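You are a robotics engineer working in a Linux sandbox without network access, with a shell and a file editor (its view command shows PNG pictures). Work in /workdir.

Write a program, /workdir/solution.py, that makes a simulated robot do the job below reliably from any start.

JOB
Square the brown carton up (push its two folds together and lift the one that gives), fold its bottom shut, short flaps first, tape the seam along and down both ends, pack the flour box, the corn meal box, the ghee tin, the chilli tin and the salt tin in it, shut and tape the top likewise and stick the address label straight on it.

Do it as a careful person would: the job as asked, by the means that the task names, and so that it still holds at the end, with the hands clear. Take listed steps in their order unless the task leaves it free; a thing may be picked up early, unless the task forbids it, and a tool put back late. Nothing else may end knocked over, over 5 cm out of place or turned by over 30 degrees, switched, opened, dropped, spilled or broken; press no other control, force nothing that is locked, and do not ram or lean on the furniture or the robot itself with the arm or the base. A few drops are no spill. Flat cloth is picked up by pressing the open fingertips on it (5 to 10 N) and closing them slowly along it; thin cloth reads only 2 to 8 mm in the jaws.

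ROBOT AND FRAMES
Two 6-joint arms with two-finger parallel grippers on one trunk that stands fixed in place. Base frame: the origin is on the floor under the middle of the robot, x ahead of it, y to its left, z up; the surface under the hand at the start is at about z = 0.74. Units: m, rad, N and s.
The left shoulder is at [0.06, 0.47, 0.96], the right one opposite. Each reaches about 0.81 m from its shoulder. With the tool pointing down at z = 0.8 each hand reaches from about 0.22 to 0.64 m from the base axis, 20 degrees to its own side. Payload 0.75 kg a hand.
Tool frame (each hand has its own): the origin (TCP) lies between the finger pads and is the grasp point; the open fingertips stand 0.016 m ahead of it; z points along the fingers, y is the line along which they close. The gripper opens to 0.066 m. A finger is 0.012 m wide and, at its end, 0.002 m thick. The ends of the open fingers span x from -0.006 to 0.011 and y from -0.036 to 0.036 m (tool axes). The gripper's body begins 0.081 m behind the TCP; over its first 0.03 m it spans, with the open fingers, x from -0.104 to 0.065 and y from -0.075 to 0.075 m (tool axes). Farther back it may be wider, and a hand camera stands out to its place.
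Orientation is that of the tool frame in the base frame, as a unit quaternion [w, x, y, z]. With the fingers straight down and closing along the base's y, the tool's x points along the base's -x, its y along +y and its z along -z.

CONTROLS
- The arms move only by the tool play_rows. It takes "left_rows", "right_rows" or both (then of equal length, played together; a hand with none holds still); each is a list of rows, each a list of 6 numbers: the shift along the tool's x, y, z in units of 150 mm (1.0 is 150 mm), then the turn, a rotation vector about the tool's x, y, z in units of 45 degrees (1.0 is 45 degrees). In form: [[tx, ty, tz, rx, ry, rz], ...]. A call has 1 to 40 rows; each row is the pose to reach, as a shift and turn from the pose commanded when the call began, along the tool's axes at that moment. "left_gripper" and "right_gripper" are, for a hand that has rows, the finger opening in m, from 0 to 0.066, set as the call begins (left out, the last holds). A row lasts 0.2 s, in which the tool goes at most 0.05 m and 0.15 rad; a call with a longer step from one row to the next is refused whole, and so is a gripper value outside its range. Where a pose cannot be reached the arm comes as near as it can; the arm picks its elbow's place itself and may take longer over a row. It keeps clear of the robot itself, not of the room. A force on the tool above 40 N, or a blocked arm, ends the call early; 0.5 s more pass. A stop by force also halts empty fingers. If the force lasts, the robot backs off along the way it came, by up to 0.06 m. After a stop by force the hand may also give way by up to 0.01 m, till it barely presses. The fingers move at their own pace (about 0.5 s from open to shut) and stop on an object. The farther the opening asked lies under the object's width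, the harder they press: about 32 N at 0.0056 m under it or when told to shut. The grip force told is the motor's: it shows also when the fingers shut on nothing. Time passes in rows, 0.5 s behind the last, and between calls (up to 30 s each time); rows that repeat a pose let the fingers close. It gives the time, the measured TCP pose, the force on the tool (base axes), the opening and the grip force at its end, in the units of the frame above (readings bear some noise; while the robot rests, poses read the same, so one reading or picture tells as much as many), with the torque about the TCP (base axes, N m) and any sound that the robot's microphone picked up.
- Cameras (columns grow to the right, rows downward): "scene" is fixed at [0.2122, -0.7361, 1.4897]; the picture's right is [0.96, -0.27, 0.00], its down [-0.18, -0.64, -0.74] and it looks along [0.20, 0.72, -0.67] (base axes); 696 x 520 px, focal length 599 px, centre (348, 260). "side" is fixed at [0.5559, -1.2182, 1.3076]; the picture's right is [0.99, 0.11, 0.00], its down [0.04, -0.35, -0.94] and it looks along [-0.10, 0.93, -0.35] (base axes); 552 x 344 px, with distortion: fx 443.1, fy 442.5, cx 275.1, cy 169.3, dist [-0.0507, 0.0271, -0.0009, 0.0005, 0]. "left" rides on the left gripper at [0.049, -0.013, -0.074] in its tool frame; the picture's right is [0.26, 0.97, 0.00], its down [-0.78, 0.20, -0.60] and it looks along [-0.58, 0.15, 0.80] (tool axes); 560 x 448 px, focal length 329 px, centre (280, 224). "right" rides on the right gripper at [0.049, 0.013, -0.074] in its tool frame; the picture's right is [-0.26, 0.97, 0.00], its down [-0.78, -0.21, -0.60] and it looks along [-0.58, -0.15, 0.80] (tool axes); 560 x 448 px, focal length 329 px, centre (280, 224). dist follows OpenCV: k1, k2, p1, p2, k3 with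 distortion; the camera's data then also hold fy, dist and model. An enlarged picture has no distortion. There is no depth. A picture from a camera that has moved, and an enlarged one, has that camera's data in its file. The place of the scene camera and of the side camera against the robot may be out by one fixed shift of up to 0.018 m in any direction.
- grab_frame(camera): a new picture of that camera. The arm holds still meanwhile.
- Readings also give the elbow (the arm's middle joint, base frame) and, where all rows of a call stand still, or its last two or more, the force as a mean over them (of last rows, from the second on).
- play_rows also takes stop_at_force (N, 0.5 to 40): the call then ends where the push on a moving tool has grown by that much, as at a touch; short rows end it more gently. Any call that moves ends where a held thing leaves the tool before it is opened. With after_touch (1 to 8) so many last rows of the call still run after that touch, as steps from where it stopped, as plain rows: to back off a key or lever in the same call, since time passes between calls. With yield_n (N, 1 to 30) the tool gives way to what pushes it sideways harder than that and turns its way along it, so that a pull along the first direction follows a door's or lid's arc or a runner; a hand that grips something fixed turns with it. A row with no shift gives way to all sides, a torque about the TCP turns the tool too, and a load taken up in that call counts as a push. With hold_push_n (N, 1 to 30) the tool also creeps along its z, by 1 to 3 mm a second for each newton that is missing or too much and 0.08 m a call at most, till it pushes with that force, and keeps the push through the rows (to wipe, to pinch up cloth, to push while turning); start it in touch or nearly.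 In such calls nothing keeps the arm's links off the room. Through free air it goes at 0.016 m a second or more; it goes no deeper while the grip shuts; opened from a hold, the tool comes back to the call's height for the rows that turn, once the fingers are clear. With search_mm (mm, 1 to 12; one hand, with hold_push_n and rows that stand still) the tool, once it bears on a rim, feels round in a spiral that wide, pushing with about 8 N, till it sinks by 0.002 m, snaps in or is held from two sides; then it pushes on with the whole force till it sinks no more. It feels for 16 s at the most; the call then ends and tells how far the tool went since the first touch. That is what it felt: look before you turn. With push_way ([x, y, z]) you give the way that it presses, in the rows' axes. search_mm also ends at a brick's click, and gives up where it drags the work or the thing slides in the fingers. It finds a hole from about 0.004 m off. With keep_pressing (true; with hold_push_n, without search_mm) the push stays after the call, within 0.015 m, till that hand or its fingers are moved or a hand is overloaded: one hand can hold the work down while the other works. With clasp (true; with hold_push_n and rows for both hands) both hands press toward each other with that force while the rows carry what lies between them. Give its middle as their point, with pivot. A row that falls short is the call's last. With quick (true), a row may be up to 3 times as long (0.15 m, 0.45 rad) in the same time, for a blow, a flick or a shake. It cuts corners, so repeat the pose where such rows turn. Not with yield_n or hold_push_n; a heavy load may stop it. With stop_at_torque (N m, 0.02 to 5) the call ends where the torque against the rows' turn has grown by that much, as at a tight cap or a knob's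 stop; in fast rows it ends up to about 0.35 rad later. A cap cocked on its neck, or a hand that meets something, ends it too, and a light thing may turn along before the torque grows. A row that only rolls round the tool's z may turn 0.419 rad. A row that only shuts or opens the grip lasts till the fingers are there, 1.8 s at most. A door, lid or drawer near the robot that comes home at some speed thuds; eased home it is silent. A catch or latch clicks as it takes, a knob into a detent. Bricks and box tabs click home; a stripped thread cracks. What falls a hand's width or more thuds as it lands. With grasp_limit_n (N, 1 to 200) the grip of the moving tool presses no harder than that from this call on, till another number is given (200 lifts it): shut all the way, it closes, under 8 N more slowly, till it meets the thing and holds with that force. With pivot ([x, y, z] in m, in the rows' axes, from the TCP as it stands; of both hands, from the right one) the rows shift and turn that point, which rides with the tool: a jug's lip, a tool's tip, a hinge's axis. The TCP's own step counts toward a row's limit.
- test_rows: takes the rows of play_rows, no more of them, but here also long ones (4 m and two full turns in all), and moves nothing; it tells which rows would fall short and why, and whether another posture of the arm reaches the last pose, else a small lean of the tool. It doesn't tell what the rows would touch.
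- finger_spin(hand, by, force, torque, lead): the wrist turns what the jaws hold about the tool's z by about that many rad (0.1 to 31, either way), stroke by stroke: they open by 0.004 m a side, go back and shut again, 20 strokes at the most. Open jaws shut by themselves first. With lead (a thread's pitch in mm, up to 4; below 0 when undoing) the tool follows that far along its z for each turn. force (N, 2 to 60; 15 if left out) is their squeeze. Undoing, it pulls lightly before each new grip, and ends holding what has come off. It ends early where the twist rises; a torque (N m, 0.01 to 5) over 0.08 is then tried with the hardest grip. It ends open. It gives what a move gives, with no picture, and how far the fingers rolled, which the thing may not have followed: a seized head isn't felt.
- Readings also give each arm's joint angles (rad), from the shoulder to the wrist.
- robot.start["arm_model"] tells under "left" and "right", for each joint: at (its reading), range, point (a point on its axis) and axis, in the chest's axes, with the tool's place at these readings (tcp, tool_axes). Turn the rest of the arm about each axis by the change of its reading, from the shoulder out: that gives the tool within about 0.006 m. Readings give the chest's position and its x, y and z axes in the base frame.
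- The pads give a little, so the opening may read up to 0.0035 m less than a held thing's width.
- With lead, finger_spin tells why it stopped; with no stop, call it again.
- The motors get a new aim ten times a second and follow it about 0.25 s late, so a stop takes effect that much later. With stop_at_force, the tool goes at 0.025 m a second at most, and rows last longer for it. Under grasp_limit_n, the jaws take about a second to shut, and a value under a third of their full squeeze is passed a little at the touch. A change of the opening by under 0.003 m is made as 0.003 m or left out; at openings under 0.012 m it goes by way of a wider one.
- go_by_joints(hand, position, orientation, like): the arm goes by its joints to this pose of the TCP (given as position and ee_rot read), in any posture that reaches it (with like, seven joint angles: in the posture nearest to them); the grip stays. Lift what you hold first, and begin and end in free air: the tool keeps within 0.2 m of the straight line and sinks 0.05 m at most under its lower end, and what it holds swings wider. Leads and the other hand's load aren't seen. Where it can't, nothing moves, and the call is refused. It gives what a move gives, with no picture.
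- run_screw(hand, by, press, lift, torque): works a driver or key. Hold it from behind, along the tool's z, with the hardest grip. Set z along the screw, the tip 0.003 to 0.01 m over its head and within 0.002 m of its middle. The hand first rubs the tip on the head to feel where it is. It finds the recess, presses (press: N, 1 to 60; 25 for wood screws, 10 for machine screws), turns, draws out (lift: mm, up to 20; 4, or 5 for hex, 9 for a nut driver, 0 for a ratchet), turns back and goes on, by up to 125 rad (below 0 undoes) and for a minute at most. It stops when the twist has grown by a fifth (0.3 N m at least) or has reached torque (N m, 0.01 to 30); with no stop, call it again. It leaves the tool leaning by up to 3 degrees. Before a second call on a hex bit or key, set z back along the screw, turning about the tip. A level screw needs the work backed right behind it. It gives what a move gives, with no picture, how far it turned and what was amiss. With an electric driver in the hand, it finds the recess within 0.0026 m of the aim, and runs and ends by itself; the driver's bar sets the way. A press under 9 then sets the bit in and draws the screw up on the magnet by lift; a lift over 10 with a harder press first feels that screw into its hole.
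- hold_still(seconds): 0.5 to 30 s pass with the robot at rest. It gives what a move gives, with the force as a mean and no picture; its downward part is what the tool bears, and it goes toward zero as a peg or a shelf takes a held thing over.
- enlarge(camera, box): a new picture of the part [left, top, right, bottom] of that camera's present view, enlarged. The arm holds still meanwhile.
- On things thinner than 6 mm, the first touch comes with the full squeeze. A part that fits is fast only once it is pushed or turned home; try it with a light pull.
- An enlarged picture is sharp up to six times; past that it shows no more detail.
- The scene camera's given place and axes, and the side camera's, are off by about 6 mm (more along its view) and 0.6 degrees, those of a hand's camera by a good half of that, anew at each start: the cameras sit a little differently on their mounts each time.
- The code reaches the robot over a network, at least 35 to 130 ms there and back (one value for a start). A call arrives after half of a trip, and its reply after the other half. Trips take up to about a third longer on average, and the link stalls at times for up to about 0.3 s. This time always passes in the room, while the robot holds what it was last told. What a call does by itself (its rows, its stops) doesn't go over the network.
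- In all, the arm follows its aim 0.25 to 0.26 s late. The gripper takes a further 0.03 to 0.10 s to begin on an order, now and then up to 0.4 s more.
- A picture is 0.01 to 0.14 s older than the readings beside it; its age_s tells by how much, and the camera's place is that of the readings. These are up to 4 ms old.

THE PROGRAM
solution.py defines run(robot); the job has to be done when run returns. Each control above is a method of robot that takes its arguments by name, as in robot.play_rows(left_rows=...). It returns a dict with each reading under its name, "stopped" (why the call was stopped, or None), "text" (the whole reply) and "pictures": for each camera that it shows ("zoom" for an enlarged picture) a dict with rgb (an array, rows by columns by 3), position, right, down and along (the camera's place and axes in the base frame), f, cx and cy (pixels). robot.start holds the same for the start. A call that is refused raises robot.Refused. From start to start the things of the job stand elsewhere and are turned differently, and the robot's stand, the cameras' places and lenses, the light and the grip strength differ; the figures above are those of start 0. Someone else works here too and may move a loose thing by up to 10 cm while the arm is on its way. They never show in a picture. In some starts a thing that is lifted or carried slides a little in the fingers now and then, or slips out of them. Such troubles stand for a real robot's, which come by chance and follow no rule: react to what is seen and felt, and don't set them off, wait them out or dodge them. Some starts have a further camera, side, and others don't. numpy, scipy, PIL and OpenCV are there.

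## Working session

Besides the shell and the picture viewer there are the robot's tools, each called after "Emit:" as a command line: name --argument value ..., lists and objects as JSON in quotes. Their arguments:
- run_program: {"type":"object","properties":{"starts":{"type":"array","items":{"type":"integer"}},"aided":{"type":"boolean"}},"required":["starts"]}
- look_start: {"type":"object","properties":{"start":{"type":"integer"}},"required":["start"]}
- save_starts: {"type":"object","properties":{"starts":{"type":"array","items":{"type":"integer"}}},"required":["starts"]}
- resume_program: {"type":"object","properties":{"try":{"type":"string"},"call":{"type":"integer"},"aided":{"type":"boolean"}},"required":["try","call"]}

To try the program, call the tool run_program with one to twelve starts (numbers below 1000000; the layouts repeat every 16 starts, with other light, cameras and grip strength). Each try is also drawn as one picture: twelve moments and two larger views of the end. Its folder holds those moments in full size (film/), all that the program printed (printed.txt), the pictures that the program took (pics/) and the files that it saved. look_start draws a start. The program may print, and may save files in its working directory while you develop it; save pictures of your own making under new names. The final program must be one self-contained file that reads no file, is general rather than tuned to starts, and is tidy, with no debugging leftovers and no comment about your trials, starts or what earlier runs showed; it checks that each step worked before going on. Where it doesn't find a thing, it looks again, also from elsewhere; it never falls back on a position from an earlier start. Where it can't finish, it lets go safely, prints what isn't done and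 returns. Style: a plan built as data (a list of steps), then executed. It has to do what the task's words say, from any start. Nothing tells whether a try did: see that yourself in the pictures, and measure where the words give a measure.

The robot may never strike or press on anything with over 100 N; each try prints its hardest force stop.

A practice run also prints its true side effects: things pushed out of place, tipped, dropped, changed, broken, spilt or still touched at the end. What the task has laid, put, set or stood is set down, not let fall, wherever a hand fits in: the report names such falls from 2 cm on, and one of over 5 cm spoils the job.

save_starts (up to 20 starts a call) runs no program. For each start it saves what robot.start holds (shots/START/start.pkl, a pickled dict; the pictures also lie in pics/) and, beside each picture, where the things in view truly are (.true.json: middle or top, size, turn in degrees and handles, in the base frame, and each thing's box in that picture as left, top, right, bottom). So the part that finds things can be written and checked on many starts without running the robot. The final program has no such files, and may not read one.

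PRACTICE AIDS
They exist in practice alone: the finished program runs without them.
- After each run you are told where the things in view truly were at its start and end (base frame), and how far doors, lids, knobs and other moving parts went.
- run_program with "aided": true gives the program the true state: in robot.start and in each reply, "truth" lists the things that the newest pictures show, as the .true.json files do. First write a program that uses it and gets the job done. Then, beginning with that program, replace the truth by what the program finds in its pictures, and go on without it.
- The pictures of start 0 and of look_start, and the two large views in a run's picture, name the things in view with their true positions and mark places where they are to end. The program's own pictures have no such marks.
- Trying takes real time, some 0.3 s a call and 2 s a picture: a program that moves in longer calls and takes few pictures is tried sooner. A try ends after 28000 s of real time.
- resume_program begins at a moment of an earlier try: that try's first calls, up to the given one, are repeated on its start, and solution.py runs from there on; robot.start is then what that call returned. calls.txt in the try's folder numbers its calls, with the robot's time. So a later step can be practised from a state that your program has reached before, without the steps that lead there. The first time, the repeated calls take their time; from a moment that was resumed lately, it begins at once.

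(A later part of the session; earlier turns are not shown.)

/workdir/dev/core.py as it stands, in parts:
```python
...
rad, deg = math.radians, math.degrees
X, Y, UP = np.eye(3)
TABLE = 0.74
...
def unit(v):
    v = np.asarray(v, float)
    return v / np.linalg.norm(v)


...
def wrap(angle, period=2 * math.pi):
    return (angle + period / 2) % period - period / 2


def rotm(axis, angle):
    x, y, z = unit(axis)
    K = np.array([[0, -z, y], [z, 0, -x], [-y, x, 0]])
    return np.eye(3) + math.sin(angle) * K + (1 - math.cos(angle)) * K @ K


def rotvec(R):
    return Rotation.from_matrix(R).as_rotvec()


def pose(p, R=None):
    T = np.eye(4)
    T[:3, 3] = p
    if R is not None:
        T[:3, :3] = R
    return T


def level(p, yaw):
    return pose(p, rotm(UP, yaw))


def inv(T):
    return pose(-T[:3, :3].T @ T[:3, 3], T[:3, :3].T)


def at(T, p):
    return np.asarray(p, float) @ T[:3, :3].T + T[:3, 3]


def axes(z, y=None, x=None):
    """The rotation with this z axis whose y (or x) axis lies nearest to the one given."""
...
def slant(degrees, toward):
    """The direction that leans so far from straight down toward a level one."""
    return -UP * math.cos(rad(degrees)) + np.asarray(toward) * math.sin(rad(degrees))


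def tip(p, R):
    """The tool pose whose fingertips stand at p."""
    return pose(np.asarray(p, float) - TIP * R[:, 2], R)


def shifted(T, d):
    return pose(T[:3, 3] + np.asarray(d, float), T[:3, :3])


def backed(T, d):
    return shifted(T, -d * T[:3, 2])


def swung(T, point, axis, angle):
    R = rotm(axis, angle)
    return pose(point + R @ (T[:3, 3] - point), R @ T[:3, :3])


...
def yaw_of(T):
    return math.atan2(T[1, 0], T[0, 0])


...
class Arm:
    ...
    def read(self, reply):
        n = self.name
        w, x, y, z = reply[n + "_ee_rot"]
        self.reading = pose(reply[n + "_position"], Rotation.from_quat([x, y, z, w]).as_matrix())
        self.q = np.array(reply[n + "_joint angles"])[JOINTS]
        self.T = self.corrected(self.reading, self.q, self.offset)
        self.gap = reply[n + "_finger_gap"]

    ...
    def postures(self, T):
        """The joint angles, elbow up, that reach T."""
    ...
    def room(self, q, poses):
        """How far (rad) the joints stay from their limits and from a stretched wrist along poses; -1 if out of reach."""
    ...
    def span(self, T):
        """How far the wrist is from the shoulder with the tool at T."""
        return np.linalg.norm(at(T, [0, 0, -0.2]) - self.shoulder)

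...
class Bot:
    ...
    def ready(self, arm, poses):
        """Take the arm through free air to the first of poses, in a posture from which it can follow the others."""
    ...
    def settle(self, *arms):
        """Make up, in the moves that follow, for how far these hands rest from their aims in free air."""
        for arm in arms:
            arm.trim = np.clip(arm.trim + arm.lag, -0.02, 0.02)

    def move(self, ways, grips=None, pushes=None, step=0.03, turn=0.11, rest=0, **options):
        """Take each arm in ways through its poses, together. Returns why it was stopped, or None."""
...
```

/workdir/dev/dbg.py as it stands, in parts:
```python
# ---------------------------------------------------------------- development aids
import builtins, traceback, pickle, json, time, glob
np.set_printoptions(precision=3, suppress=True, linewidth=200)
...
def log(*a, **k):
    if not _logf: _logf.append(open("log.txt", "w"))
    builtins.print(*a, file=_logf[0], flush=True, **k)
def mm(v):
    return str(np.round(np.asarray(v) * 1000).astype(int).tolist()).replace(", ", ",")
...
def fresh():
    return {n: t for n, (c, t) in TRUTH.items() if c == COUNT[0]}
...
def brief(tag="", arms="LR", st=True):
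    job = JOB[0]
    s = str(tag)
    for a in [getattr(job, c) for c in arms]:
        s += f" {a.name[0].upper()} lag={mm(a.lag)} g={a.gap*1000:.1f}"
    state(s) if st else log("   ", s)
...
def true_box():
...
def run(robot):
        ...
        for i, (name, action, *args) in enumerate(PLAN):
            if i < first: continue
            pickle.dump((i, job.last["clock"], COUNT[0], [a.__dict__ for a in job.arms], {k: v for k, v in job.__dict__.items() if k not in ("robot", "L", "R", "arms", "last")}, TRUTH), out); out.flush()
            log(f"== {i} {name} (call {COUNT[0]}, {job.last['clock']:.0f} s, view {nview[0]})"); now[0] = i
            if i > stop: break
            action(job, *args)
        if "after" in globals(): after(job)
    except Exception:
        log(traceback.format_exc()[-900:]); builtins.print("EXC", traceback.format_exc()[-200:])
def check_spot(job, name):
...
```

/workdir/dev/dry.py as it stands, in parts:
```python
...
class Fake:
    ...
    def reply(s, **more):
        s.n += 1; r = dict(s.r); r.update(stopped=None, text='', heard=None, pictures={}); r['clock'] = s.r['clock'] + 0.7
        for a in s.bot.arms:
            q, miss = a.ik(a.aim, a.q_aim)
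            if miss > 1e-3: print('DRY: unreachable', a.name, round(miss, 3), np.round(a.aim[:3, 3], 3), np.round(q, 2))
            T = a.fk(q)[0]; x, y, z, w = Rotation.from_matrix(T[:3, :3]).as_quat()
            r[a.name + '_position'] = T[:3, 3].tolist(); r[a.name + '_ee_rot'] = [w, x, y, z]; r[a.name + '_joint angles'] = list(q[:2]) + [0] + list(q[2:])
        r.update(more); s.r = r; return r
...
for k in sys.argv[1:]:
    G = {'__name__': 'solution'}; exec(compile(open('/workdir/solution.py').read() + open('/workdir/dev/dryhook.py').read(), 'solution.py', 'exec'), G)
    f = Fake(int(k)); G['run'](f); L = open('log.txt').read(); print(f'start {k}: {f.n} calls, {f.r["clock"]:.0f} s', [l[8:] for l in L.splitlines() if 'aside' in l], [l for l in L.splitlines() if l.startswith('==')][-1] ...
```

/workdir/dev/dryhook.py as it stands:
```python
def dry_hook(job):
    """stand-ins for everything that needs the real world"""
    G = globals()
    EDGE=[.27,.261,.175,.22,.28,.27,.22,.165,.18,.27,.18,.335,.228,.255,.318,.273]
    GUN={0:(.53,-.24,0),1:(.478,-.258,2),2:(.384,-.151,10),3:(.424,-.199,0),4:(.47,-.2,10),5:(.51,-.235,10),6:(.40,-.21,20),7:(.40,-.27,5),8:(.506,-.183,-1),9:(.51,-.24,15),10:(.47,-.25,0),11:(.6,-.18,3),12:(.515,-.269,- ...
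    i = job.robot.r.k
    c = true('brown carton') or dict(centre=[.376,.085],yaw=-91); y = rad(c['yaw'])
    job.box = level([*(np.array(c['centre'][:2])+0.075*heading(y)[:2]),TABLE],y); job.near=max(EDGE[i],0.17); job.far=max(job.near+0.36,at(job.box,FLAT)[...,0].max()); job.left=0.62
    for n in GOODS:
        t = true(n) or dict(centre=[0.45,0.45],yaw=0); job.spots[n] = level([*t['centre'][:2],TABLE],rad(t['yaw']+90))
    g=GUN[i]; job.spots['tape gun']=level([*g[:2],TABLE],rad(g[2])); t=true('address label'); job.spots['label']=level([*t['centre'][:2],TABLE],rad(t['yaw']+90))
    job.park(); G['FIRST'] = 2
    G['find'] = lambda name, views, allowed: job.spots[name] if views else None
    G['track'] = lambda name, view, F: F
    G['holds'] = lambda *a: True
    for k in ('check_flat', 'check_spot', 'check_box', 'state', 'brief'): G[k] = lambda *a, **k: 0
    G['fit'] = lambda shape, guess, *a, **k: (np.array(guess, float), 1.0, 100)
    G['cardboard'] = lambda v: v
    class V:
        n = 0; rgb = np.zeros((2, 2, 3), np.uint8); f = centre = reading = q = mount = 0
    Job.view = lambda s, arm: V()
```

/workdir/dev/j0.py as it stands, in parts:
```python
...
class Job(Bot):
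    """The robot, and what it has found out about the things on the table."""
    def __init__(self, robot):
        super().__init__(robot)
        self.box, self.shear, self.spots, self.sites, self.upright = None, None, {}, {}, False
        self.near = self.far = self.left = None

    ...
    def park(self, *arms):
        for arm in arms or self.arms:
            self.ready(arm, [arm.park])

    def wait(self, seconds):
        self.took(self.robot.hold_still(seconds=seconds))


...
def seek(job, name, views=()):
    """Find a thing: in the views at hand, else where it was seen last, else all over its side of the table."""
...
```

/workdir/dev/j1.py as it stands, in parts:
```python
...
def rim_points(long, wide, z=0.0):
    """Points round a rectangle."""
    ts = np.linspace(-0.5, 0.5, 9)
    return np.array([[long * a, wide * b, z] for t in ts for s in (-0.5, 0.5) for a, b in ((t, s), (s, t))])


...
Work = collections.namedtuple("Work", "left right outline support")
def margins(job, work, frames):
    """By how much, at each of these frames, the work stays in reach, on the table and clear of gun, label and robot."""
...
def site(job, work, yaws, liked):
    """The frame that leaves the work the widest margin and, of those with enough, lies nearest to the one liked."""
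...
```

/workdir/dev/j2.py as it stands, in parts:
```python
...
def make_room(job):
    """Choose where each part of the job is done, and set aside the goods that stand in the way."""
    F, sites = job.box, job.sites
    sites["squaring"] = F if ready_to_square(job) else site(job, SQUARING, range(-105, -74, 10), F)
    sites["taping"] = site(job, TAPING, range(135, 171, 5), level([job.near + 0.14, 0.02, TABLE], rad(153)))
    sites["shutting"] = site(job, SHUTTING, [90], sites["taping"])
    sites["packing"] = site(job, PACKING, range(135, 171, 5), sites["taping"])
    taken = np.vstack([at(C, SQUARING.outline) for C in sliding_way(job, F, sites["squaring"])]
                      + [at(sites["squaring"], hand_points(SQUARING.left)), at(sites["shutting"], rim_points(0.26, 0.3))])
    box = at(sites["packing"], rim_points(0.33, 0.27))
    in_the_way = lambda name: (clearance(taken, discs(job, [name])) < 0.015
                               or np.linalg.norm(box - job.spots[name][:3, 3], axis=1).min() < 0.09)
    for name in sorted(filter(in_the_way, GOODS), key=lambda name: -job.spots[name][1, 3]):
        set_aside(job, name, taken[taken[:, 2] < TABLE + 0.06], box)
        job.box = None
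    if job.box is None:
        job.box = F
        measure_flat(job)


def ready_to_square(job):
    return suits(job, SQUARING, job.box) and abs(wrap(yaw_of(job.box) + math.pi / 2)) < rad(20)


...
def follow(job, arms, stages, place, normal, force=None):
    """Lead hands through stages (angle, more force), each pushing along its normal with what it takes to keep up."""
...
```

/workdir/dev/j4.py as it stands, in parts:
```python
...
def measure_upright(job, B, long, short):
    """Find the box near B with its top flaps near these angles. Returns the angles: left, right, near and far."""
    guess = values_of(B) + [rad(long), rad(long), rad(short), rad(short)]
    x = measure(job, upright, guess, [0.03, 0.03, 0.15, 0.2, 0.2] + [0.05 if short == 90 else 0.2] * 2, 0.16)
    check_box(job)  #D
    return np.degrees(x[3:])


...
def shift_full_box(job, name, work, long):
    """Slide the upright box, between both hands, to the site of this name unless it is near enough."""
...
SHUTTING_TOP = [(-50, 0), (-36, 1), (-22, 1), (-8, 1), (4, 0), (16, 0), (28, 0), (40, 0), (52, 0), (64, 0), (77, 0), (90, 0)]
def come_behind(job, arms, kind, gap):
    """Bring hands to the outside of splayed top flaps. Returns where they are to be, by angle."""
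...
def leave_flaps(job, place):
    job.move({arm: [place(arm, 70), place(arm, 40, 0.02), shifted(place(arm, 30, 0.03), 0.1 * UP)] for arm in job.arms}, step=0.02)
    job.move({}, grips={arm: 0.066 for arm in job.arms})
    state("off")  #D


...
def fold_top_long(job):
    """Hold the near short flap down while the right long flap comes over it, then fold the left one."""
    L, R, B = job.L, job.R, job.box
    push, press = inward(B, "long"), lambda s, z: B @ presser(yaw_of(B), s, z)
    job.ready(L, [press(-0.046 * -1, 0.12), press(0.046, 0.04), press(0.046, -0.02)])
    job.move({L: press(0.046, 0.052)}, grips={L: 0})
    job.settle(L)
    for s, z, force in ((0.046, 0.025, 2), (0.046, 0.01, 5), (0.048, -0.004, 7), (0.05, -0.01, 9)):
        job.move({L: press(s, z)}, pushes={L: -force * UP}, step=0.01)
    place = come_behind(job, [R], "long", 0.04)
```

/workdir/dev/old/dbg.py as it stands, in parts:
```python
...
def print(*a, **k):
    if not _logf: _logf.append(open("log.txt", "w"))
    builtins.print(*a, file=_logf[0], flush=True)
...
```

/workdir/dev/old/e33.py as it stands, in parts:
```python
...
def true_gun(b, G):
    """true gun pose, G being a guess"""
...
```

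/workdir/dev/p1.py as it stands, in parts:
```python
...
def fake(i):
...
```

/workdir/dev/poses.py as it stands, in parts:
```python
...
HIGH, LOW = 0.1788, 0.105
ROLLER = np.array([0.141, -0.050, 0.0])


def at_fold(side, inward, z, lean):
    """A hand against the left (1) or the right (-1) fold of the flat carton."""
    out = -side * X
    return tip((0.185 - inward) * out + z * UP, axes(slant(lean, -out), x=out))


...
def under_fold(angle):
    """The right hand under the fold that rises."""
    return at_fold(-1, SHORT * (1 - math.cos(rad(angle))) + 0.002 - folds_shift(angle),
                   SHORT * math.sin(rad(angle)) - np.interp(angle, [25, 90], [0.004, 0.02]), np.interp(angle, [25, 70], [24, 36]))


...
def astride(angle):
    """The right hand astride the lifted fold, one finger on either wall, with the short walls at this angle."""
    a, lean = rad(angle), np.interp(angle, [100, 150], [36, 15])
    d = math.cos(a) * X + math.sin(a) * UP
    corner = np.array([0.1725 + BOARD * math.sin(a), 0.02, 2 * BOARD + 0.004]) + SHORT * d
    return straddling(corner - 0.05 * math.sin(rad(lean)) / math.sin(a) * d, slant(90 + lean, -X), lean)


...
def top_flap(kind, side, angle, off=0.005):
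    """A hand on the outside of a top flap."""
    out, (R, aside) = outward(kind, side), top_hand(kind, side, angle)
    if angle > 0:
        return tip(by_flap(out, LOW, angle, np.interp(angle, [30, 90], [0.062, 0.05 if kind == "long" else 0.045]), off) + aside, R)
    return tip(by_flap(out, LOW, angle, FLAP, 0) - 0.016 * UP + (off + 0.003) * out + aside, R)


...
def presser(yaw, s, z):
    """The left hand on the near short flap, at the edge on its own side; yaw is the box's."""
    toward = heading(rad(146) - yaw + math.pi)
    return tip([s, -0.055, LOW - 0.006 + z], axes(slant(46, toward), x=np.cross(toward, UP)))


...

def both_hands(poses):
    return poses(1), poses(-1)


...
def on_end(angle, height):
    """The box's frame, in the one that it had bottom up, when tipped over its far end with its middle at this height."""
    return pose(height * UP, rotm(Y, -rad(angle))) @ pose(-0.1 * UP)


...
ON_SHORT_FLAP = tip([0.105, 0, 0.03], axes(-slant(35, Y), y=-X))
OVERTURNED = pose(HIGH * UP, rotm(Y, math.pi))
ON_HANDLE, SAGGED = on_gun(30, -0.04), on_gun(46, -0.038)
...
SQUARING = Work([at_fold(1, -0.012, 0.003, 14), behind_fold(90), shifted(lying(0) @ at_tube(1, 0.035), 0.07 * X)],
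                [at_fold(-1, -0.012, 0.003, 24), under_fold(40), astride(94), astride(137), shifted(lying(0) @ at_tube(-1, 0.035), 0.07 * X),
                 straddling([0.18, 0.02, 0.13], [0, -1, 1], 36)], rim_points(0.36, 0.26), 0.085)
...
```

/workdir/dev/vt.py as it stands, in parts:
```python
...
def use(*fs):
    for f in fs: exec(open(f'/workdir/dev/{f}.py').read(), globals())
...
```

```bash
cd /workdir/dev && python3 - <<'E'
s=open('poses.py').read()
s=s.replace('"""The left hand on the near short flap, at the edge on its own side; yaw is the box\'s."""','"""The left hand with its fingertips on the far short flap and its body over the near one; yaw is the box\'s."""')
s=s.replace('''def both_hands(poses):''','''def laying(angle, z=0.0):
    """The right hand with the label's near end, while its far end is on the lid and it slopes at this angle."""
    return tip([-0.057 + 0.104 * math.cos(rad(angle)), LABEL_ASIDE, LOW + 0.104 * math.sin(rad(angle)) + z], axes(slant(48, -X), y=-UP))


def on_lid(s, z, aside=0.0):
    """A hand that presses on the label."""
    return tip([s, LABEL_ASIDE + aside, LOW + z], axes(slant(12, -Y), x=Y))


def both_hands(poses):''')
s=s.replace('ROLLER = np.array([0.141, -0.050, 0.0])','ROLLER = np.array([0.141, -0.050, 0.0])\nLABEL_ASIDE = 0.031')
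s=s.replace('OVERTURNED =','ON_LABEL = tip([-0.047, 0, 0], axes(slant(52, X), y=-UP))\nOVERTURNED =')
s+='''LABELLING = Work([], [laying(50, 0.05), laying(0), on_lid(-0.05, 0.03), on_lid(0.05, 0.03)], rim_points(0.217, 0.157), 0.05)
'''
open('poses.py','w').write(s)
s=open('j4.py').read()
a=s.index('    job.ready(L, [press(-0.046 * -1')
s=s[:a]+'''    job.ready(R, [B @ shifted(top_flap("long", -1, -56, 0.025), 0.1 * UP)])
    job.ready(L, [press(-0.046, 0.12), press(-0.046, 0.04), press(-0.046, -0.02)])
    job.move({L: press(-0.046, 0.052)}, grips={L: 0})
    job.settle(L)
    for s, z, force in ((-0.046, 0.025, 2), (-0.046, 0.01, 5), (-0.048, -0.004, 7), (-0.05, -0.01, 9)):
        job.move({L: press(s, z)}, pushes={L: -force * UP}, step=0.01)
    brief("presser", "L")  #D
    place = come_behind(job, [R], "long", 0.04)
    force = follow(job, [R], SHUTTING_TOP[:5] + [(14, 0), (24, 0), (33, 0), (42, 0)], place, push)
    job.move({L: [shifted(press(-0.05, 0.02), -0.005 * B[:3, 1]), shifted(press(-0.05, 0.12), -0.04 * B[:3, 1])]}, step=0.015)
    follow(job, [R], SHUTTING_TOP[8:], place, push, force)
    job.move({}, pushes={R: -12 * UP})
    come_behind(job, [L], "long", 0.04)
    follow(job, [L], SHUTTING_TOP + [(90, 0)], place, push)
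    job.wait(10)
    leave_flaps(job, place)
    measure_upright(job, B, 45, 90)
'''
open('j4.py','w').write(s)
s=open('j0.py').read()
s=s.replace('self.near = self.far = self.left = None','self.near = self.far = self.left = self.grip = None')
open('j0.py','w').write(s)
s=open('j2.py').read()
s=s.replace('''    taken = np.vstack([at(C''','''    sites["labelling"] = site(job, LABELLING, range(135, 171, 5), sites["taping"])
    taken = np.vstack([at(C''')
open('j2.py','w').write(s)
s=open('dbg.py').read()
s+='''def true_gun(G):
    t = fresh().get("red tape gun")
    if not t: return None
    c, h = np.array(t["centre"]), np.array(t["handles"][0]); d = unit(c - h)
    ct = math.cos(rad(t["tilt"]))
    best = min((abs(z[2] - ct) + 0.02 * np.linalg.norm(z - G[:3, 2]), tuple(z)) for z in (rotm(d, a) @ unit(G[:3, 2] - d * (d @ G[:3, 2])) for a in np.radians(np.arange(-20, 20, 0.25))))
    z = np.array(best[1]); x = rotm(z, -math.atan2(0.0167, 0.0937)) @ d
    return pose(c, axes(z, x=x))
def check_gun(job, H):
    G = job.R.T @ inv(H); T = true_gun(G)
    if T is not None: D = inv(G) @ T; log("   gun in hand: handle off", mm(at(D, [-0.04, -0.0167, 0]) - [-0.04, -0.0167, 0]), "roller off", mm(at(D, ROLLER) - ROLLER), "turn", np.degrees(rotvec(D[:3, :3])).round(1), "gap", mm(job.R.gap))
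def check_roller(job, top, place):
    G = job.R.T @ inv(job.grip); T = true_gun(G); B = true_box(); x = ""
    if T is not None and B is not None:
        B = level(B[:3, 3], yaw_of(job.box) + wrap(yaw_of(B) - yaw_of(job.box), math.pi)); T = inv(B) @ T
        x = f"true {mm(at(T, ROLLER) - top * UP)} axis {np.round(T[:3, 2], 2)} phi {deg(math.atan2(-T[0, 0], -T[2, 0])):.0f} box {mm(at(inv(job.box), B[:3, 3])[:2])} {deg(yaw_of(inv(job.box) @ B)):.1f}"
    log("     ", place[:3], mm(at(inv(job.box) @ G, ROLLER) - top * UP), mm(job.R.gap), x)
def check_label(job, tag):
    t = fresh().get("address label"); B = true_box()
    if t: log("   label", tag, mm(at(inv(job.box), t["centre"])), round(deg(wrap(rad(t["yaw"] + 90) - yaw_of(job.box), math.pi)), 1), "tilt", t["tilt"], t["foot_top_z"], "in hand", mm(at(inv(job.R.T), t["centre"])), "lag", mm(job.R.lag), "gap", job.R.gap)
'''
open('dbg.py','w').write(s)
s=open('dryhook.py').read()
s=s.replace("G['holds'] =","G['holds'] = G['holds_gun'] =").replace("'check_box', ","'check_box', 'check_gun', 'check_roller', 'check_label', ")
open('dryhook.py','w').write(s)
E
cat > j5.py <<'E'


# ---------------------------------------------------------------- the label

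def take_label(job):
    """Pinch the label's free end and peel it off its feeder."""
    R = job.R
    F = seek(job, "label")
    F = level([*F[:2, 3], TABLE + 0.075], wrap(yaw_of(F), math.pi))
    T = F @ ON_LABEL
    job.ready(R, [shifted(T, 0.12 * UP), backed(T, 0.03), T])
    job.move({R: backed(T, 0.03)}, grips={R: 0.035})
    job.settle(R)
    job.move({R: T}, step=0.01)
    job.move({}, grips={R: 0}, rest=4, grasp_limit_n=200)
    check_label(job, "shut")  #D
    job.move({R: shifted(T, 0.03 * UP + 0.005 * F[:3, 0])}, step=0.005)
    job.move({R: shifted(T, 0.2 * UP + 0.02 * F[:3, 0])}, step=0.012)
    check_label(job, "up")  #D


def stick_label(job):
    """Lay the label on the lid, far end first, and press it on all over."""
    shift_full_box(job, "labelling", LABELLING, 90)
    R, B = job.R, job.box
    job.park(job.L)
    take_label(job)
    job.ready(R, [B @ laying(50, 0.05), B @ laying(50), B @ laying(25), B @ laying(0)])
    job.move({R: B @ laying(50, 0.02)})
    job.settle(R)
    check_label(job, "over")  #D
    job.move({R: [B @ laying(angle) for angle in (50, 38, 25, 12)]}, step=0.008)
    job.move({R: B @ laying(0, 0.004)}, pushes={R: -2 * UP}, step=0.008)
    check_label(job, "laid")  #D
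    job.move({R: shifted(R.aim, 0.002 * UP)}, grips={R: 0.012}, rest=2)
    job.move({R: shifted(R.aim, 0.03 * B[:3, 0] + 0.006 * UP)}, step=0.006)
    job.move({R: shifted(R.aim, 0.02 * B[:3, 0] + 0.07 * UP)})
    check_label(job, "off")  #D
    job.ready(R, [B @ on_lid(-0.043, 0.06), B @ on_lid(0.043, 0)])
    job.move({R: B @ on_lid(-0.043, 0.025)}, grips={R: 0.02})
    job.settle(R)
    for s in (-0.043, -0.014, 0.014, 0.043):
        job.move({R: B @ on_lid(s, 0.02)})
        job.move({R: B @ on_lid(s, 0)}, pushes={R: -8 * UP}, step=0.008, rest=2)
        check_label(job, f"pressed {s}")  #D
        job.move({R: B @ on_lid(s, 0.02)}, step=0.012)
    job.move({R: B @ on_lid(0.043, 0.15)}, grips={R: 0.066})
    measure_upright(job, B, 90, 90)
    check_label(job, "end")  #D
E
cat > plan.py <<'E'


# ---------------------------------------------------------------- the plan

PLAN = [
    ("find the carton", calibrate),
    ("find the other things", survey),
    ("make room", make_room),
    ("square the carton up", square_up),
    ("stand it bottom up", stand_up),
    ("fold the bottom's short flaps", fold_bottom_short),
    ("fold the bottom's long flaps", fold_bottom_long),
    ("tape the bottom", tape_bottom),
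    ("turn the box over", turn_over),
    ("open its top wide", open_wide),
    ("pack the goods", pack),
    ("fold the top's short flaps", fold_top_short),
    ("fold the top's long flaps", fold_top_long),
    ("tape the top", tape_top),
    ("stick the label on", stick_label),
    ("take the hands away", Job.park),
]
E
./b && time python3 dry.py $(seq 0 15) 2>&1 | cut -c1-220
```

```text
EXC ^^^^^^^^^^^^^^^^^^^^^^^^^^^^^^^^^^^^^^^^^^
  File "solution.py", line 312, in ready
    raise Trouble(f"the {arm.name} arm cannot reach its work")
solution.Trouble: the left arm cannot reach its work

start 0: 168 calls, 417 s [' flour box [340,490,740] 17', ' salt tin [313,370,740] 16'] == 8 turn the box over (call 1
EXC ^^^^^^^^^^^^^^^^^^^^^^^^^^^^^^^^^^^^^^^^^^
  File "solution.py", line 312, in ready
    raise Trouble(f"the {arm.name} arm cannot reach its work")
solution.Trouble: the left arm cannot reach its work

start 1: 133 calls, 328 s [] == 8 turn the box over (call 1
DRY: unreachable right 0.032 [ 0.5   -0.014  1.172] [ 0.79  0.71  0.27  3.05 -1.37  2.81]
DRY: unreachable right 0.121 [ 0.529 -0.03   1.052] [ 0.65  0.58  0.87  3.05 -1.01  2.69]
DRY: unreachable right 0.116 [ 0.513 -0.021  1.052] [ 0.69  0.55  0.93  3.05 -0.97  2.71]
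DRY: unreachable right 0.116 [ 0.513 -0.021  1.052] [ 0.69  0.55  0.93  3.05 -0.97  2.71]
DRY: unreachable right 0.114 [ 0.513 -0.021  1.067] [ 0.69  0.56  0.87  3.05 -1.02  2.74]
DRY: unreachable right 0.111 [ 0.513 -0.021  1.097] [ 0.69  0.58  0.73  3.05 -1.13  2.78]
DRY: unreachable right 0.077 [ 0.496 -0.011  1.108] [ 0.75  0.54  0.79  3.05 -1.07  2.81]
DRY: unreachable right 0.003 [0.4   0.044 1.128] [ 1.03  0.45  0.91  2.98 -1.01  3.05]
DRY: unreachable right 0.003 [0.4   0.044 1.128] [ 1.03  0.45  0.91  2.98 -1.01  3.05]
DRY: unreachable right 0.003 [0.4   0.044 1.128] [ 1.03  0.45  0.91  2.98 -1.01  3.05]
DRY: unreachable right 0.003 [0.4   0.044 1.128] [ 1.03  0.45  0.91  2.98 -1.01  3.05]
DRY: unreachable right 0.003 [0.4   0.044 1.128] [ 1.03  0.45  0.91  2.98 -1.01  3.05]
DRY: unreachable right 0.003 [0.4   0.044 1.128] [ 1.03  0.45  0.91  2.98 -1.01  3.05]
DRY: unreachable right 0.028 [0.218 0.149 1.114] [ 1.53  0.98  0.03  2.42 -1.52  3.05]
DRY: unreachable right 0.018 [0.139 0.183 1.072] [ 1.71  1.06  0.14  2.13 -1.43  3.05]
DRY: unreachable right 0.094 [0.121 0.179 1.044] [ 1.74  1.22  0.03  2.1  -1.58  2.75]
DRY: unreachable right 0.101 [0.128 0.179 1.048] [ 1.73  1.22  0.03  2.11 -1.59  2.73]
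DRY: unreachable right 0.108 [0.128 0.179 1.003] [ 1.73  1.22  0.03  2.11 -1.64  2.66]
DRY: unreachable right 0.097 [0.105 0.176 1.008] [ 1.77  1.22  0.03  2.08 -1.63  2.71]
DRY: unreachable right 0.317 [0.005 0.003 1.158] [ 2.07  1.22  0.03  1.66 -1.83  1.8 ]
DRY: unreachable right 0.317 [0.005 0.003 1.158] [ 2.07  1.22  0.03  1.66 -1.83  1.8 ]
DRY: unreachable right 0.317 [0.005 0.003 1.158] [ 2.07  1.22  0.03  1.66 -1.83  1.8 ]
DRY: unreachable right 0.421 [ 0.338 -0.176  0.794] [ 0.81  1.22  0.03  2.76 -1.83 -1.02]
DRY: unreachable right 0.42 [ 0.338 -0.176  0.756] [ 0.8   1.22  0.03  2.79 -1.83 -0.95]
DRY: unreachable right 0.419 [ 0.338 -0.176  0.754] [ 0.8   1.22  0.03  2.8  -1.83 -0.94]
DRY: unreachable right 0.419 [ 0.338 -0.176  0.754] [ 0.8   1.22  0.03  2.79 -1.83 -0.94]
DRY: unreachable right 0.467 [ 0.281 -0.186  0.96 ] [ 0.89  1.22  0.03  2.72 -1.83 -1.2 ]
DRY: unreachable right 0.468 [ 0.281 -0.186  0.96 ] [ 0.89  1.22  0.03  2.72 -1.83 -1.2 ]
DRY: unreachable right 0.468 [ 0.281 -0.186  0.96 ] [ 0.89  1.22  0.03  2.72 -1.83 -1.2 ]
DRY: unreachable right 0.463 [ 0.278 -0.173  1.097] [ 0.43  1.22  0.03  3.05 -1.83 -1.26]
DRY: unreachable right 0.463 [ 0.278 -0.173  1.097] [ 0.43  1.22  0.03  3.05 -1.83 -1.26]
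DRY: unreachable right 0.609 [ 0.278 -0.173  1.097] [ 1.5   1.22  0.03  1.69 -1.45 -3.05]
DRY: unreachable right 0.609 [ 0.278 -0.173  1.097] [ 1.5   1.22  0.03  1.69 -1.45 -3.05]
DRY: unreachable right 0.607 [ 0.278 -0.173  1.097] [ 1.5   1.22  0.03  1.68 -1.45 -3.05]
DRY: unreachable right 0.607 [ 0.278 -0.173  1.097] [ 1.5   1.22  0.03  1.68 -1.45 -3.05]
EXC ~^^^^^^^^^^^^^^^^^^^^^^^^^^^^^^^^^^^^^^^^
  File "solution.py", line 312, in ready
    raise Trouble(f"the {arm.name} arm cannot reach its work")
solution.Trouble: the right arm cannot reach its work

start 2: 159 calls, 422 s [' flour box [540,400,740] 16'] == 7 tape the bottom (call 110
DRY: unreachable right 0.049 [ 0.515 -0.054  1.172] [ 0.71  0.53  0.61  3.05 -1.22  2.73]
DRY: unreachable right 0.138 [ 0.544 -0.07   1.052] [ 0.57  0.53  0.94  3.05 -1.02  2.59]
DRY: unreachable right 0.132 [ 0.528 -0.061  1.052] [ 0.61  0.5   1.    3.05 -0.98  2.61]
DRY: unreachable right 0.132 [ 0.528 -0.061  1.052] [ 0.61  0.5   1.    3.05 -0.98  2.61]
DRY: unreachable right 0.131 [ 0.528 -0.061  1.067] [ 0.61  0.5   0.95  3.05 -1.03  2.64]
DRY: unreachable right 0.128 [ 0.528 -0.061  1.097] [ 0.61  0.52  0.83  3.05 -1.13  2.68]
DRY: unreachable right 0.094 [ 0.511 -0.051  1.108] [ 0.67  0.46  0.91  3.05 -1.05  2.71]
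DRY: unreachable right 0.011 [ 0.47  -0.028  1.133] [ 0.84  0.37  1.02  3.05 -0.95  2.83]
DRY: unreachable right 0.078 [0.233 0.109 1.114] [ 1.5   0.53  0.89  2.38 -1.2   3.05]
DRY: unreachable right 0.081 [0.154 0.143 1.072] [ 1.69  0.66  0.91  2.06 -1.23  3.05]
DRY: unreachable right 0.1 [0.136 0.139 1.044] [ 1.73  0.62  1.11  1.93 -1.14  3.05]
DRY: unreachable right 0.098 [0.143 0.139 1.048] [ 1.72  0.61  1.12  1.93 -1.14  3.05]
DRY: unreachable right 0.124 [0.143 0.139 1.003] [ 1.72  0.65  1.2   1.88 -1.1   3.05]
DRY: unreachable right 0.123 [0.12  0.136 1.008] [ 1.76  0.65  1.18  1.89 -1.14  3.05]
DRY: unreachable right 0.108 [ 0.02  -0.037  1.158] [ 2.1   0.1   1.53  1.96 -1.53  3.05]
DRY: unreachable right 0.108 [ 0.02  -0.037  1.158] [ 2.1   0.1   1.53  1.96 -1.53  3.05]
DRY: unreachable right 0.108 [ 0.02  -0.037  1.158] [ 2.1   0.1   1.53  1.96 -1.53  3.05]
DRY: unreachable right 0.05 [ 0.515 -0.054  1.098] [ 0.71  0.42  1.04  3.05 -0.9   2.69]
DRY: unreachable right 0.149 [ 0.544 -0.07   0.978] [ 0.57  0.56  1.13  3.05 -0.83  2.47]
DRY: unreachable right 0.144 [ 0.528 -0.061  0.978] [ 0.6   0.53  1.19  3.05 -0.79  2.49]
DRY: unreachable right 0.144 [ 0.528 -0.061  0.978] [ 0.6   0.53  1.19  3.05 -0.79  2.49]
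DRY: unreachable right 0.141 [ 0.528 -0.061  0.993] [ 0.61  0.52  1.16  3.05 -0.83  2.51]
DRY: unreachable right 0.136 [ 0.528 -0.061  1.023] [ 0.61  0.5   1.09  3.05 -0.9   2.57]
DRY: unreachable right 0.101 [ 0.511 -0.051  1.035] [ 0.67  0.45  1.17  3.05 -0.81  2.62]
DRY: unreachable right 0.007 [ 0.47  -0.028  1.06 ] [ 0.84  0.36  1.29  3.05 -0.7   2.85]
DRY: unreachable right 0.119 [0.233 0.109 1.04 ] [ 1.49  0.52  1.15  2.29 -1.03  3.05]
DRY: unreachable right 0.123 [0.154 0.143 0.999] [ 1.69  0.7   1.09  1.98 -1.14  3.05]
DRY: unreachable right 0.141 [0.136 0.139 0.97 ] [ 1.73  0.7   1.23  1.84 -1.08  3.05]
DRY: unreachable right 0.14 [0.143 0.139 0.974] [ 1.72  0.69  1.24  1.84 -1.07  3.05]
DRY: unreachable right 0.163 [0.143 0.139 0.929] [ 1.72  0.75  1.28  1.78 -1.05  3.05]
DRY: unreachable right 0.161 [0.12  0.136 0.934] [ 1.76  0.75  1.26  1.81 -1.09  3.05]
DRY: unreachable right 0.152 [ 0.02  -0.037  1.084] [ 2.1   0.15  1.72  1.94 -1.44  3.05]
DRY: unreachable right 0.152 [ 0.02  -0.037  1.084] [ 2.1   0.15  1.72  1.94 -1.44  3.05]
DRY: unreachable right 0.152 [ 0.02  -0.037  1.084] [ 2.1   0.15  1.72  1.94 -1.44  3.05]
DRY: unreachable right 0.072 [ 0.396 -0.427  1.025] [-0.17 -0.46  2.4   0.95  0.65  3.05]
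start 3: 441 calls, 1088 s [' salt tin [270,400,740] 16'] == 15 take the hands away (cal
EXC ^^^^^^^^^^^^^^^^^^^^^^^^^^^^^^^^^^^^^^^^^^
  File "solution.py", line 312, in ready
    raise Trouble(f"the {arm.name} arm cannot reach its work")
solution.Trouble: the left arm cannot reach its work

start 4: 157 calls, 394 s [' ghee tin [437,380,740] 18'] == 8 turn the box over (call 1
EXC ^^^^^^^^^^^^^^^^^^^^^^^^^^^^^^^^^^^^^^^^^^
  File "solution.py", line 312, in ready
    raise Trouble(f"the {arm.name} arm cannot reach its work")
solution.Trouble: the left arm cannot reach its work

start 5: 157 calls, 393 s [' ghee tin [447,350,740] 16'] == 8 turn the box over (call 1
start 6: 467 calls, 1165 s [' ghee tin [480,400,740] 18', ' salt tin [380,390,740] 15', ' corn meal box [430,520,740] 18'] == 15 take the hands away (cal
DRY: unreachable right 0.053 [ 0.386 -0.484  1.025] [-0.4  -0.48  2.41  0.98  0.75  3.05]
start 7: 420 calls, 1060 s [] == 15 take the hands away (cal
start 8: 445 calls, 1118 s [' ghee tin [360,530,740] 15'] == 15 take the hands away (cal
EXC ^^^^^^^^^^^^^^^^^^^^^^^^^^^^^^^^^^^^^^^^^^
  File "solution.py", line 312, in ready
    raise Trouble(f"the {arm.name} arm cannot reach its work")
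solution.Trouble: the left arm cannot reach its work

start 9: 157 calls, 394 s [' ghee tin [377,360,740] 15'] == 8 turn the box over (call 1
DRY: unreachable right 0.215 [ 0.5   -0.435  1.025] [ 0.02 -0.17  2.15  0.5   0.27  3.05]
start 10: 455 calls, 1133 s [' ghee tin [270,330,740] 13', ' chilli tin [450,480,740] 19'] == 15 take the hands away (cal
EXC ^^^^^^^^^^^^^^^^^^^^^^^^^^^^^^^^^^^^^^^^^
  File "solution.py", line 312, in ready
    raise Trouble(f"the {arm.name} arm cannot reach its work")
solution.Trouble: the right arm cannot reach its work

start 11: 3 calls, 6 s [] == 3 square the carton up (cal
start 12: 456 calls, 1136 s [' flour box [548,470,740] 18', ' salt tin [271,440,740] 21'] == 15 take the hands away (cal
EXC ^^^^^^^^^^^^^^^^^^^^^^^^^^^^^^^^^^^^^^^^^^
  File "solution.py", line 312, in ready
    raise Trouble(f"the {arm.name} arm cannot reach its work")
solution.Trouble: the left arm cannot reach its work

start 13: 183 calls, 457 s [' flour box [455,390,740] 22', ' chilli tin [328,460,740] 18', ' ghee tin [562,340,740] 16'] == 8 turn the box over (call 1
EXC ^^^^^^^^^^^^^^^^^^^^^^^^^^^^^^^^^^^^^^^^^
  File "solution.py", line 312, in ready
    raise Trouble(f"the {arm.name} arm cannot reach its work")
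solution.Trouble: the right arm cannot reach its work

start 14: 17 calls, 38 s [' flour box [578,400,740] 15'] == 3 square the carton up (cal
EXC ^^^^^^^^^^^^^^^^^^^^^^^^^^^^^^^^^^^^^^^^^^
  File "solution.py", line 312, in ready
    raise Trouble(f"the {arm.name} arm cannot reach its work")
solution.Trouble: the left arm cannot reach its work

start 15: 156 calls, 392 s [' chilli tin [436,360,740] 19'] == 8 turn the box over (call 1
real	2m23.116s
user	2m21.349s
sys	0m1.832s
```

```bash
cd /workdir/dev && python3 - <<'E'
s=open('dry.py').read()
s=s.replace("if miss > 1e-3: print(","step = len([l for l in open('log.txt') if l.startswith('==')]) + 1 if miss > 1e-3 else 0\n            if miss > 1e-3 and step not in s.__dict__.setdefault('told', set()): s.told.add(step); print(step, ")
s=s.replace("[l[8:] for l in L.splitlines() if 'aside' in l], ","len([l for l in L.splitlines() if 'aside' in l]), ")
open('dry.py','w').write(s)
s=open('dbg.py').read()
s=s.replace('''builtins.print("EXC", traceback.format_exc()[-200:])''','''builtins.print("EXC", [f.name for f in traceback.extract_tb(sys.exc_info()[2])][1:], sys.exc_info()[1])''').replace("import builtins,","import sys, builtins,")
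open('dbg.py','w').write(s)
E
cat > /tmp/a1.py <<'E'
exec(open('/workdir/dev/p1.py').read().split("if __name__")[0]); use('j2')
j=fake(8); R=j.R; L=j.L
def at_wall(side, away, tilt):
    T = tip([0, -side * (0.0786 + away), 0], axes(slant(90-tilt, side * Y), x=-UP))
    return shifted(swung(T, np.zeros(3), Y, rad(45)), [0.035, 0, 0.145])
for x,y in ((0.345,-0.01),(0.36,0.05),(0.395,0.01),(0.41,-0.01)):
  for yaw in (135,140,145,150,160,170):
    B=level([x,y,TABLE],rad(yaw)); out=''
    way = [B @ on_end(angle, height) for angle, height in ((0, 0.1), (0, 0.125), (20, 0.15), (45, 0.16), (70, 0.15), (90, 0.125), (90, 0.1086))]
    for tilt in (3,-8):
      for arm in j.arms:
        b=way[0]@at_wall(arm.side,0.035,tilt)
        P=[shifted(b,0.12*UP),b]+[C@at_wall(arm.side,0,tilt) for C in way]
        Q=arm.postures(P[1])
        out+=f" | {arm.name[0]}{tilt} "+str([[round(float(arm.room(q,p)),2) for p in (P[:2],P[1:])] for q in Q])
    print(x,y,yaw,out)
b=level([.395,.01,TABLE],rad(145))@at_wall(1,0.035,3); print(L.postures(b))
E
python3 /tmp/a1.py
```

```text
0.345 -0.01 135  | l3 [[-1.0, -1.0], [0.05, -1.0]] | r3 [[0.44, 0.43], [0.65, -1.0]] | l-8 [[0.03, -1.0]] | r-8 [[0.21, 0.21], [0.42, -1.0]]
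0.345 -0.01 140  | l3 [[0.06, -1.0]] | r3 [[0.41, 0.41], [0.48, -1.0]] | l-8 [[0.03, 0.01]] | r-8 [[0.16, 0.16], [0.23, -1.0]]
0.345 -0.01 145  | l3 [[0.14, 0.07]] | r3 [[0.38, 0.38], [0.29, -1.0]] | l-8 [] | r-8 [[0.13, 0.13], [0.02, -1.0]]
0.345 -0.01 150  | l3 [[0.21, 0.17], [-1.0, -1.0]] | r3 [[0.35, 0.35], [0.07, -1.0]] | l-8 [[0.03, 0.05]] | r-8 [[0.12, 0.12], [0.02, -1.0]]
0.345 -0.01 160  | l3 [[0.34, 0.32], [-1.0, -1.0]] | r3 [[0.34, 0.34], [0.2, -1.0]] | l-8 [[0.16, 0.16], [-1.0, -1.0]] | r-8 [[0.15, 0.15], [0.45, -1.0]]
0.345 -0.01 170  | l3 [[0.42, 0.42], [-1.0, -1.0]] | r3 [[0.39, 0.39], [0.27, -1.0]] | l-8 [[0.24, 0.24], [0.02, -1.0]] | r-8 [[0.22, 0.22], [0.3, -1.0]]
0.36 0.05 135  | l3 [[0.0, -1.0]] | r3 [[0.56, 0.56], [0.63, -1.0]] | l-8 [[0.06, -1.0]] | r-8 [[0.37, 0.37], [0.41, -1.0]]
0.36 0.05 140  | l3 [[-1.0, -1.0]] | r3 [[0.55, 0.55], [0.49, -1.0]] | l-8 [] | r-8 [[0.34, 0.34], [0.24, -1.0]]
0.36 0.05 145  | l3 [[0.03, 0.05]] | r3 [[0.54, 0.54], [0.31, -1.0]] | l-8 [] | r-8 [[0.32, 0.32], [0.05, -1.0]]
0.36 0.05 150  | l3 [[0.1, 0.13], [-1.0, -1.0]] | r3 [[0.52, 0.52], [0.12, -1.0]] | l-8 [[-1.0, -1.0]] | r-8 [[0.31, 0.31]]
0.36 0.05 160  | l3 [[0.24, 0.26], [-1.0, -1.0]] | r3 [[0.51, 0.51], [0.11, -1.0]] | l-8 [[0.06, 0.08], [-1.0, -1.0]] | r-8 [[0.31, 0.31], [0.34, -1.0]]
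0.36 0.05 170  | l3 [[0.35, 0.35], [-1.0, -1.0]] | r3 [[0.52, 0.52], [0.29, -1.0]] | l-8 [[0.17, 0.17], [0.02, -1.0]] | r-8 [[0.33, 0.33], [0.28, -1.0]]
0.395 0.01 135  | l3 [[0.04, -1.0]] | r3 [[0.52, 0.52], [0.5, -1.0]] | l-8 [] | r-8 [[0.3, 0.3], [0.25, -1.0]]
0.395 0.01 140  | l3 [[-1.0, -1.0], [0.1, -1.0]] | r3 [[0.5, 0.5], [0.32, -1.0]] | l-8 [] | r-8 [[0.28, 0.28], [0.07, -1.0]]
0.395 0.01 145  | l3 [[0.06, -1.0], [0.0, -1.0]] | r3 [[0.48, 0.48], [0.13, -1.0]] | l-8 [[0.08, -1.0]] | r-8 [[0.26, 0.26]]
0.395 0.01 150  | l3 [[0.14, 0.02]] | r3 [[0.47, 0.47]] | l-8 [] | r-8 [[0.26, 0.26], [0.15, -1.0]]
0.395 0.01 160  | l3 [[0.29, 0.22], [-1.0, -1.0]] | r3 [[0.47, 0.47], [0.31, -1.0]] | l-8 [[0.11, 0.11], [-1.0, -1.0]] | r-8 [[0.28, 0.28], [0.38, -1.0]]
0.395 0.01 170  | l3 [[0.39, 0.36], [-1.0, -1.0]] | r3 [[0.49, 0.49], [0.2, -1.0]] | l-8 [[0.21, 0.21], [-1.0, -1.0]] | r-8 [[0.31, 0.31], [0.21, -1.0]]
0.41 -0.01 135  | l3 [] | r3 [[0.49, 0.49], [0.43, -1.0]] | l-8 [] | r-8 [[0.27, 0.27], [0.17, -1.0]]
0.41 -0.01 140  | l3 [[-1.0, -1.0], [0.08, -1.0]] | r3 [[0.47, 0.47], [0.23, -1.0]] | l-8 [] | r-8 [[0.25, 0.25]]
0.41 -0.01 145  | l3 [[0.07, -1.0], [0.08, -1.0]] | r3 [[0.46, 0.46], [0.03, -1.0]] | l-8 [[0.01, -1.0]] | r-8 [[0.24, 0.24], [0.05, -1.0]]
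0.41 -0.01 150  | l3 [[0.16, -1.0]] | r3 [[0.45, 0.45]] | l-8 [[0.06, -1.0]] | r-8 [[0.24, 0.24], [0.25, -1.0]]
0.41 -0.01 160  | l3 [[0.32, 0.14], [-1.0, -1.0]] | r3 [[0.46, 0.46], [0.36, -1.0]] | l-8 [[0.13, 0.13]] | r-8 [[0.27, 0.27], [0.34, -1.0]]
0.41 -0.01 170  | l3 [[0.42, 0.3], [-1.0, -1.0]] | r3 [[0.48, 0.48], [0.16, -1.0]] | l-8 [[0.23, 0.23], [-1.0, -1.0]] | r-8 [[0.3, 0.3], [0.18, -1.0]]
[array([ 0.327,  0.971,  1.273, -1.756, -1.739,  0.09 ]), array([ 0.327,  0.971,  1.273,  1.386,  1.738, -3.051])]
```

```bash
cd /workdir/dev && cat > /tmp/a1.py <<'E'
exec(open('/workdir/dev/p1.py').read().split("if __name__")[0]); use('j2')
j=fake(8); R=j.R; L=j.L
def at_wall(side, away, tilt, f):
    T = tip([0, -side * (0.0786 + away), 0], axes(slant(90-tilt, side * Y), x=-UP*f))
    return shifted(swung(T, np.zeros(3), Y, rad(45)), [0.035, 0, 0.145])
for x,y in ((0.345,-0.01),(0.36,0.05),(0.41,-0.01)):
  for yaw in (135,145,155,170):
    B=level([x,y,TABLE],rad(yaw)); out=''
    way = [B @ on_end(angle, height) for angle, height in ((0, 0.1), (0, 0.125), (20, 0.15), (45, 0.16), (70, 0.15), (90, 0.125), (90, 0.1086))]
    for tilt,f in ((14,1),(3,-1),(14,-1)):
      for arm in j.arms[:1+(f>0)]:
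        b=way[0]@at_wall(arm.side,0.035,tilt,f)
        P=[shifted(b,0.12*UP),b]+[C@at_wall(arm.side,0,tilt,f) for C in way]
        out+=f" | {arm.name[0]}{tilt},{f} "+str([round(float(arm.room(q,P)),2) for q in arm.postures(P[0])])+f" {max(arm.span(T) for T in P):.2f}"
    print(x,y,yaw,out)
E
python3 /tmp/a1.py; ./b; python3 - <<'E'
exec(open('/workdir/dev/p1.py').read().split("if __name__")[0]); use('j2')
for i in (11,14):
    j=fake(i); R=j.R; F=j.box; print(mm(margins(j,SQUARING,[F])[:,0]),ready_to_square(j)); F=site(j,SQUARING,range(-105,-74,10),j.box)
    right = lambda inward, z=0.003: F @ at_fold(-1, inward, z, 24)
    P=[right(-0.012, 0.12), right(0), F @ under_fold(90), F @ astride(94), F @ astride(137)]
    print([[round(float(R.room(q,P[:n])),2) for n in (2,3,4,5)] for q in R.postures(P[0])])
E
python3 dry.py 11; cat /tmp/dry/log.txt | tail -20
```

```text
0.345 -0.01 135  | l14,1 [-1.0, -1.0] 0.64 | r14,1 [0.6, -1.0] 0.31 | l3,-1 [-1.0] 0.62 | l14,-1 [-1.0, -1.0] 0.64
0.345 -0.01 145  | l14,1 [-1.0, -1.0] 0.59 | r14,1 [0.59, -1.0] 0.27 | l3,-1 [-1.0, 0.07] 0.57 | l14,-1 [-1.0, -1.0] 0.59
0.345 -0.01 155  | l14,1 [0.22, -1.0] 0.55 | r14,1 [0.49, -1.0] 0.29 | l3,-1 [-1.0, 0.25] 0.52 | l14,-1 [-1.0, 0.22] 0.55
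0.345 -0.01 170  | l14,1 [0.44] 0.47 | r14,1 [0.52, -1.0] 0.36 | l3,-1 [0.44] 0.44 | l14,-1 [0.44] 0.47
0.36 0.05 135  | l14,1 [-1.0, -1.0] 0.63 | r14,1 [0.64, -1.0] 0.37 | l3,-1 [-1.0] 0.60 | l14,-1 [-1.0, -1.0] 0.63
0.36 0.05 145  | l14,1 [-1.0, -1.0] 0.58 | r14,1 [0.65, -1.0] 0.34 | l3,-1 [-1.0, 0.12] 0.56 | l14,-1 [-1.0, 0.06] 0.58
0.36 0.05 155  | l14,1 [0.15, -1.0] 0.53 | r14,1 [0.65, -1.0] 0.34 | l3,-1 [0.28] 0.51 | l14,-1 [-1.0, 0.26] 0.53
0.36 0.05 170  | l14,1 [0.37] 0.46 | r14,1 [0.59, -1.0] 0.40 | l3,-1 [0.46] 0.43 | l14,-1 [0.47] 0.46
0.41 -0.01 135  | l14,1 [-1.0, -1.0] 0.70 | r14,1 [0.69, -1.0] 0.32 | l3,-1 [-1.0] 0.67 | l14,-1 [-1.0, -1.0] 0.70
0.41 -0.01 145  | l14,1 [-1.0, -1.0] 0.65 | r14,1 [0.65, -1.0] 0.31 | l3,-1 [-1.0, -1.0] 0.63 | l14,-1 [-1.0, -1.0] 0.65
0.41 -0.01 155  | l14,1 [-1.0, -1.0] 0.60 | r14,1 [0.61] 0.35 | l3,-1 [-1.0, 0.03] 0.58 | l14,-1 [-1.0, -1.0] 0.60
0.41 -0.01 170  | l14,1 [0.28] 0.53 | r14,1 [0.56, -1.0] 0.42 | l3,-1 [0.3] 0.50 | l14,-1 [0.29] 0.53
[160,-64,61,68,149,5] False
   site [450,70] -95 [128,12,30,110,125,14][[0.35, 0.35, -1.0, -1.0], [0.52, 0.52, 0.52, 0.33]]
[101,-88,117,38,215,-28] False
   site [423,110] -105 [134,15,20,93,76,12][[0.23, 0.23, -1.0, -1.0], [0.41, 0.41, 0.41, 0.34]]
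EXC ['square_up', 'slide_flat', 'ready'] the right arm cannot reach its work
start 11: 3 calls, 6 s 0 == 3 square the carton up (cal
   site [450,70] -95 [128,12,30,110,125,14]
   site [410,-10] 145 [14,15,20,131,33,45]
   site [435,40] 90 [10,15,10,185,175,42]
   site [420,70] 135 [6,2,10,101,61,51]
   site [405,-10] 150 [13,20,167,70,49]
== 3 square the carton up (call 2, 4 s, view 0)
Traceback (most recent call last):
  File "solution.py", line 1893, in run
    action(job, *args)
    ~~~~~~^^^^^^^^^^^^
  File "solution.py", line 1314, in square_up
    slide_flat(job)
    ~~~~~~~~~~^^^^^
  File "solution.py", line 1246, in slide_flat
    job.ready(arm, [hand(arm, F, 0.13)] + [hand(arm, C) for C in way])
    ~~~~~~~~~^^^^^^^^^^^^^^^^^^^^^^^^^^^^^^^^^^^^^^^^^^^^^^^^^^^^^^^^^
  File "solution.py", line 312, in ready
    raise Trouble(f"the {arm.name} arm cannot reach its work")
solution.Trouble: the right arm cannot reach its work
```

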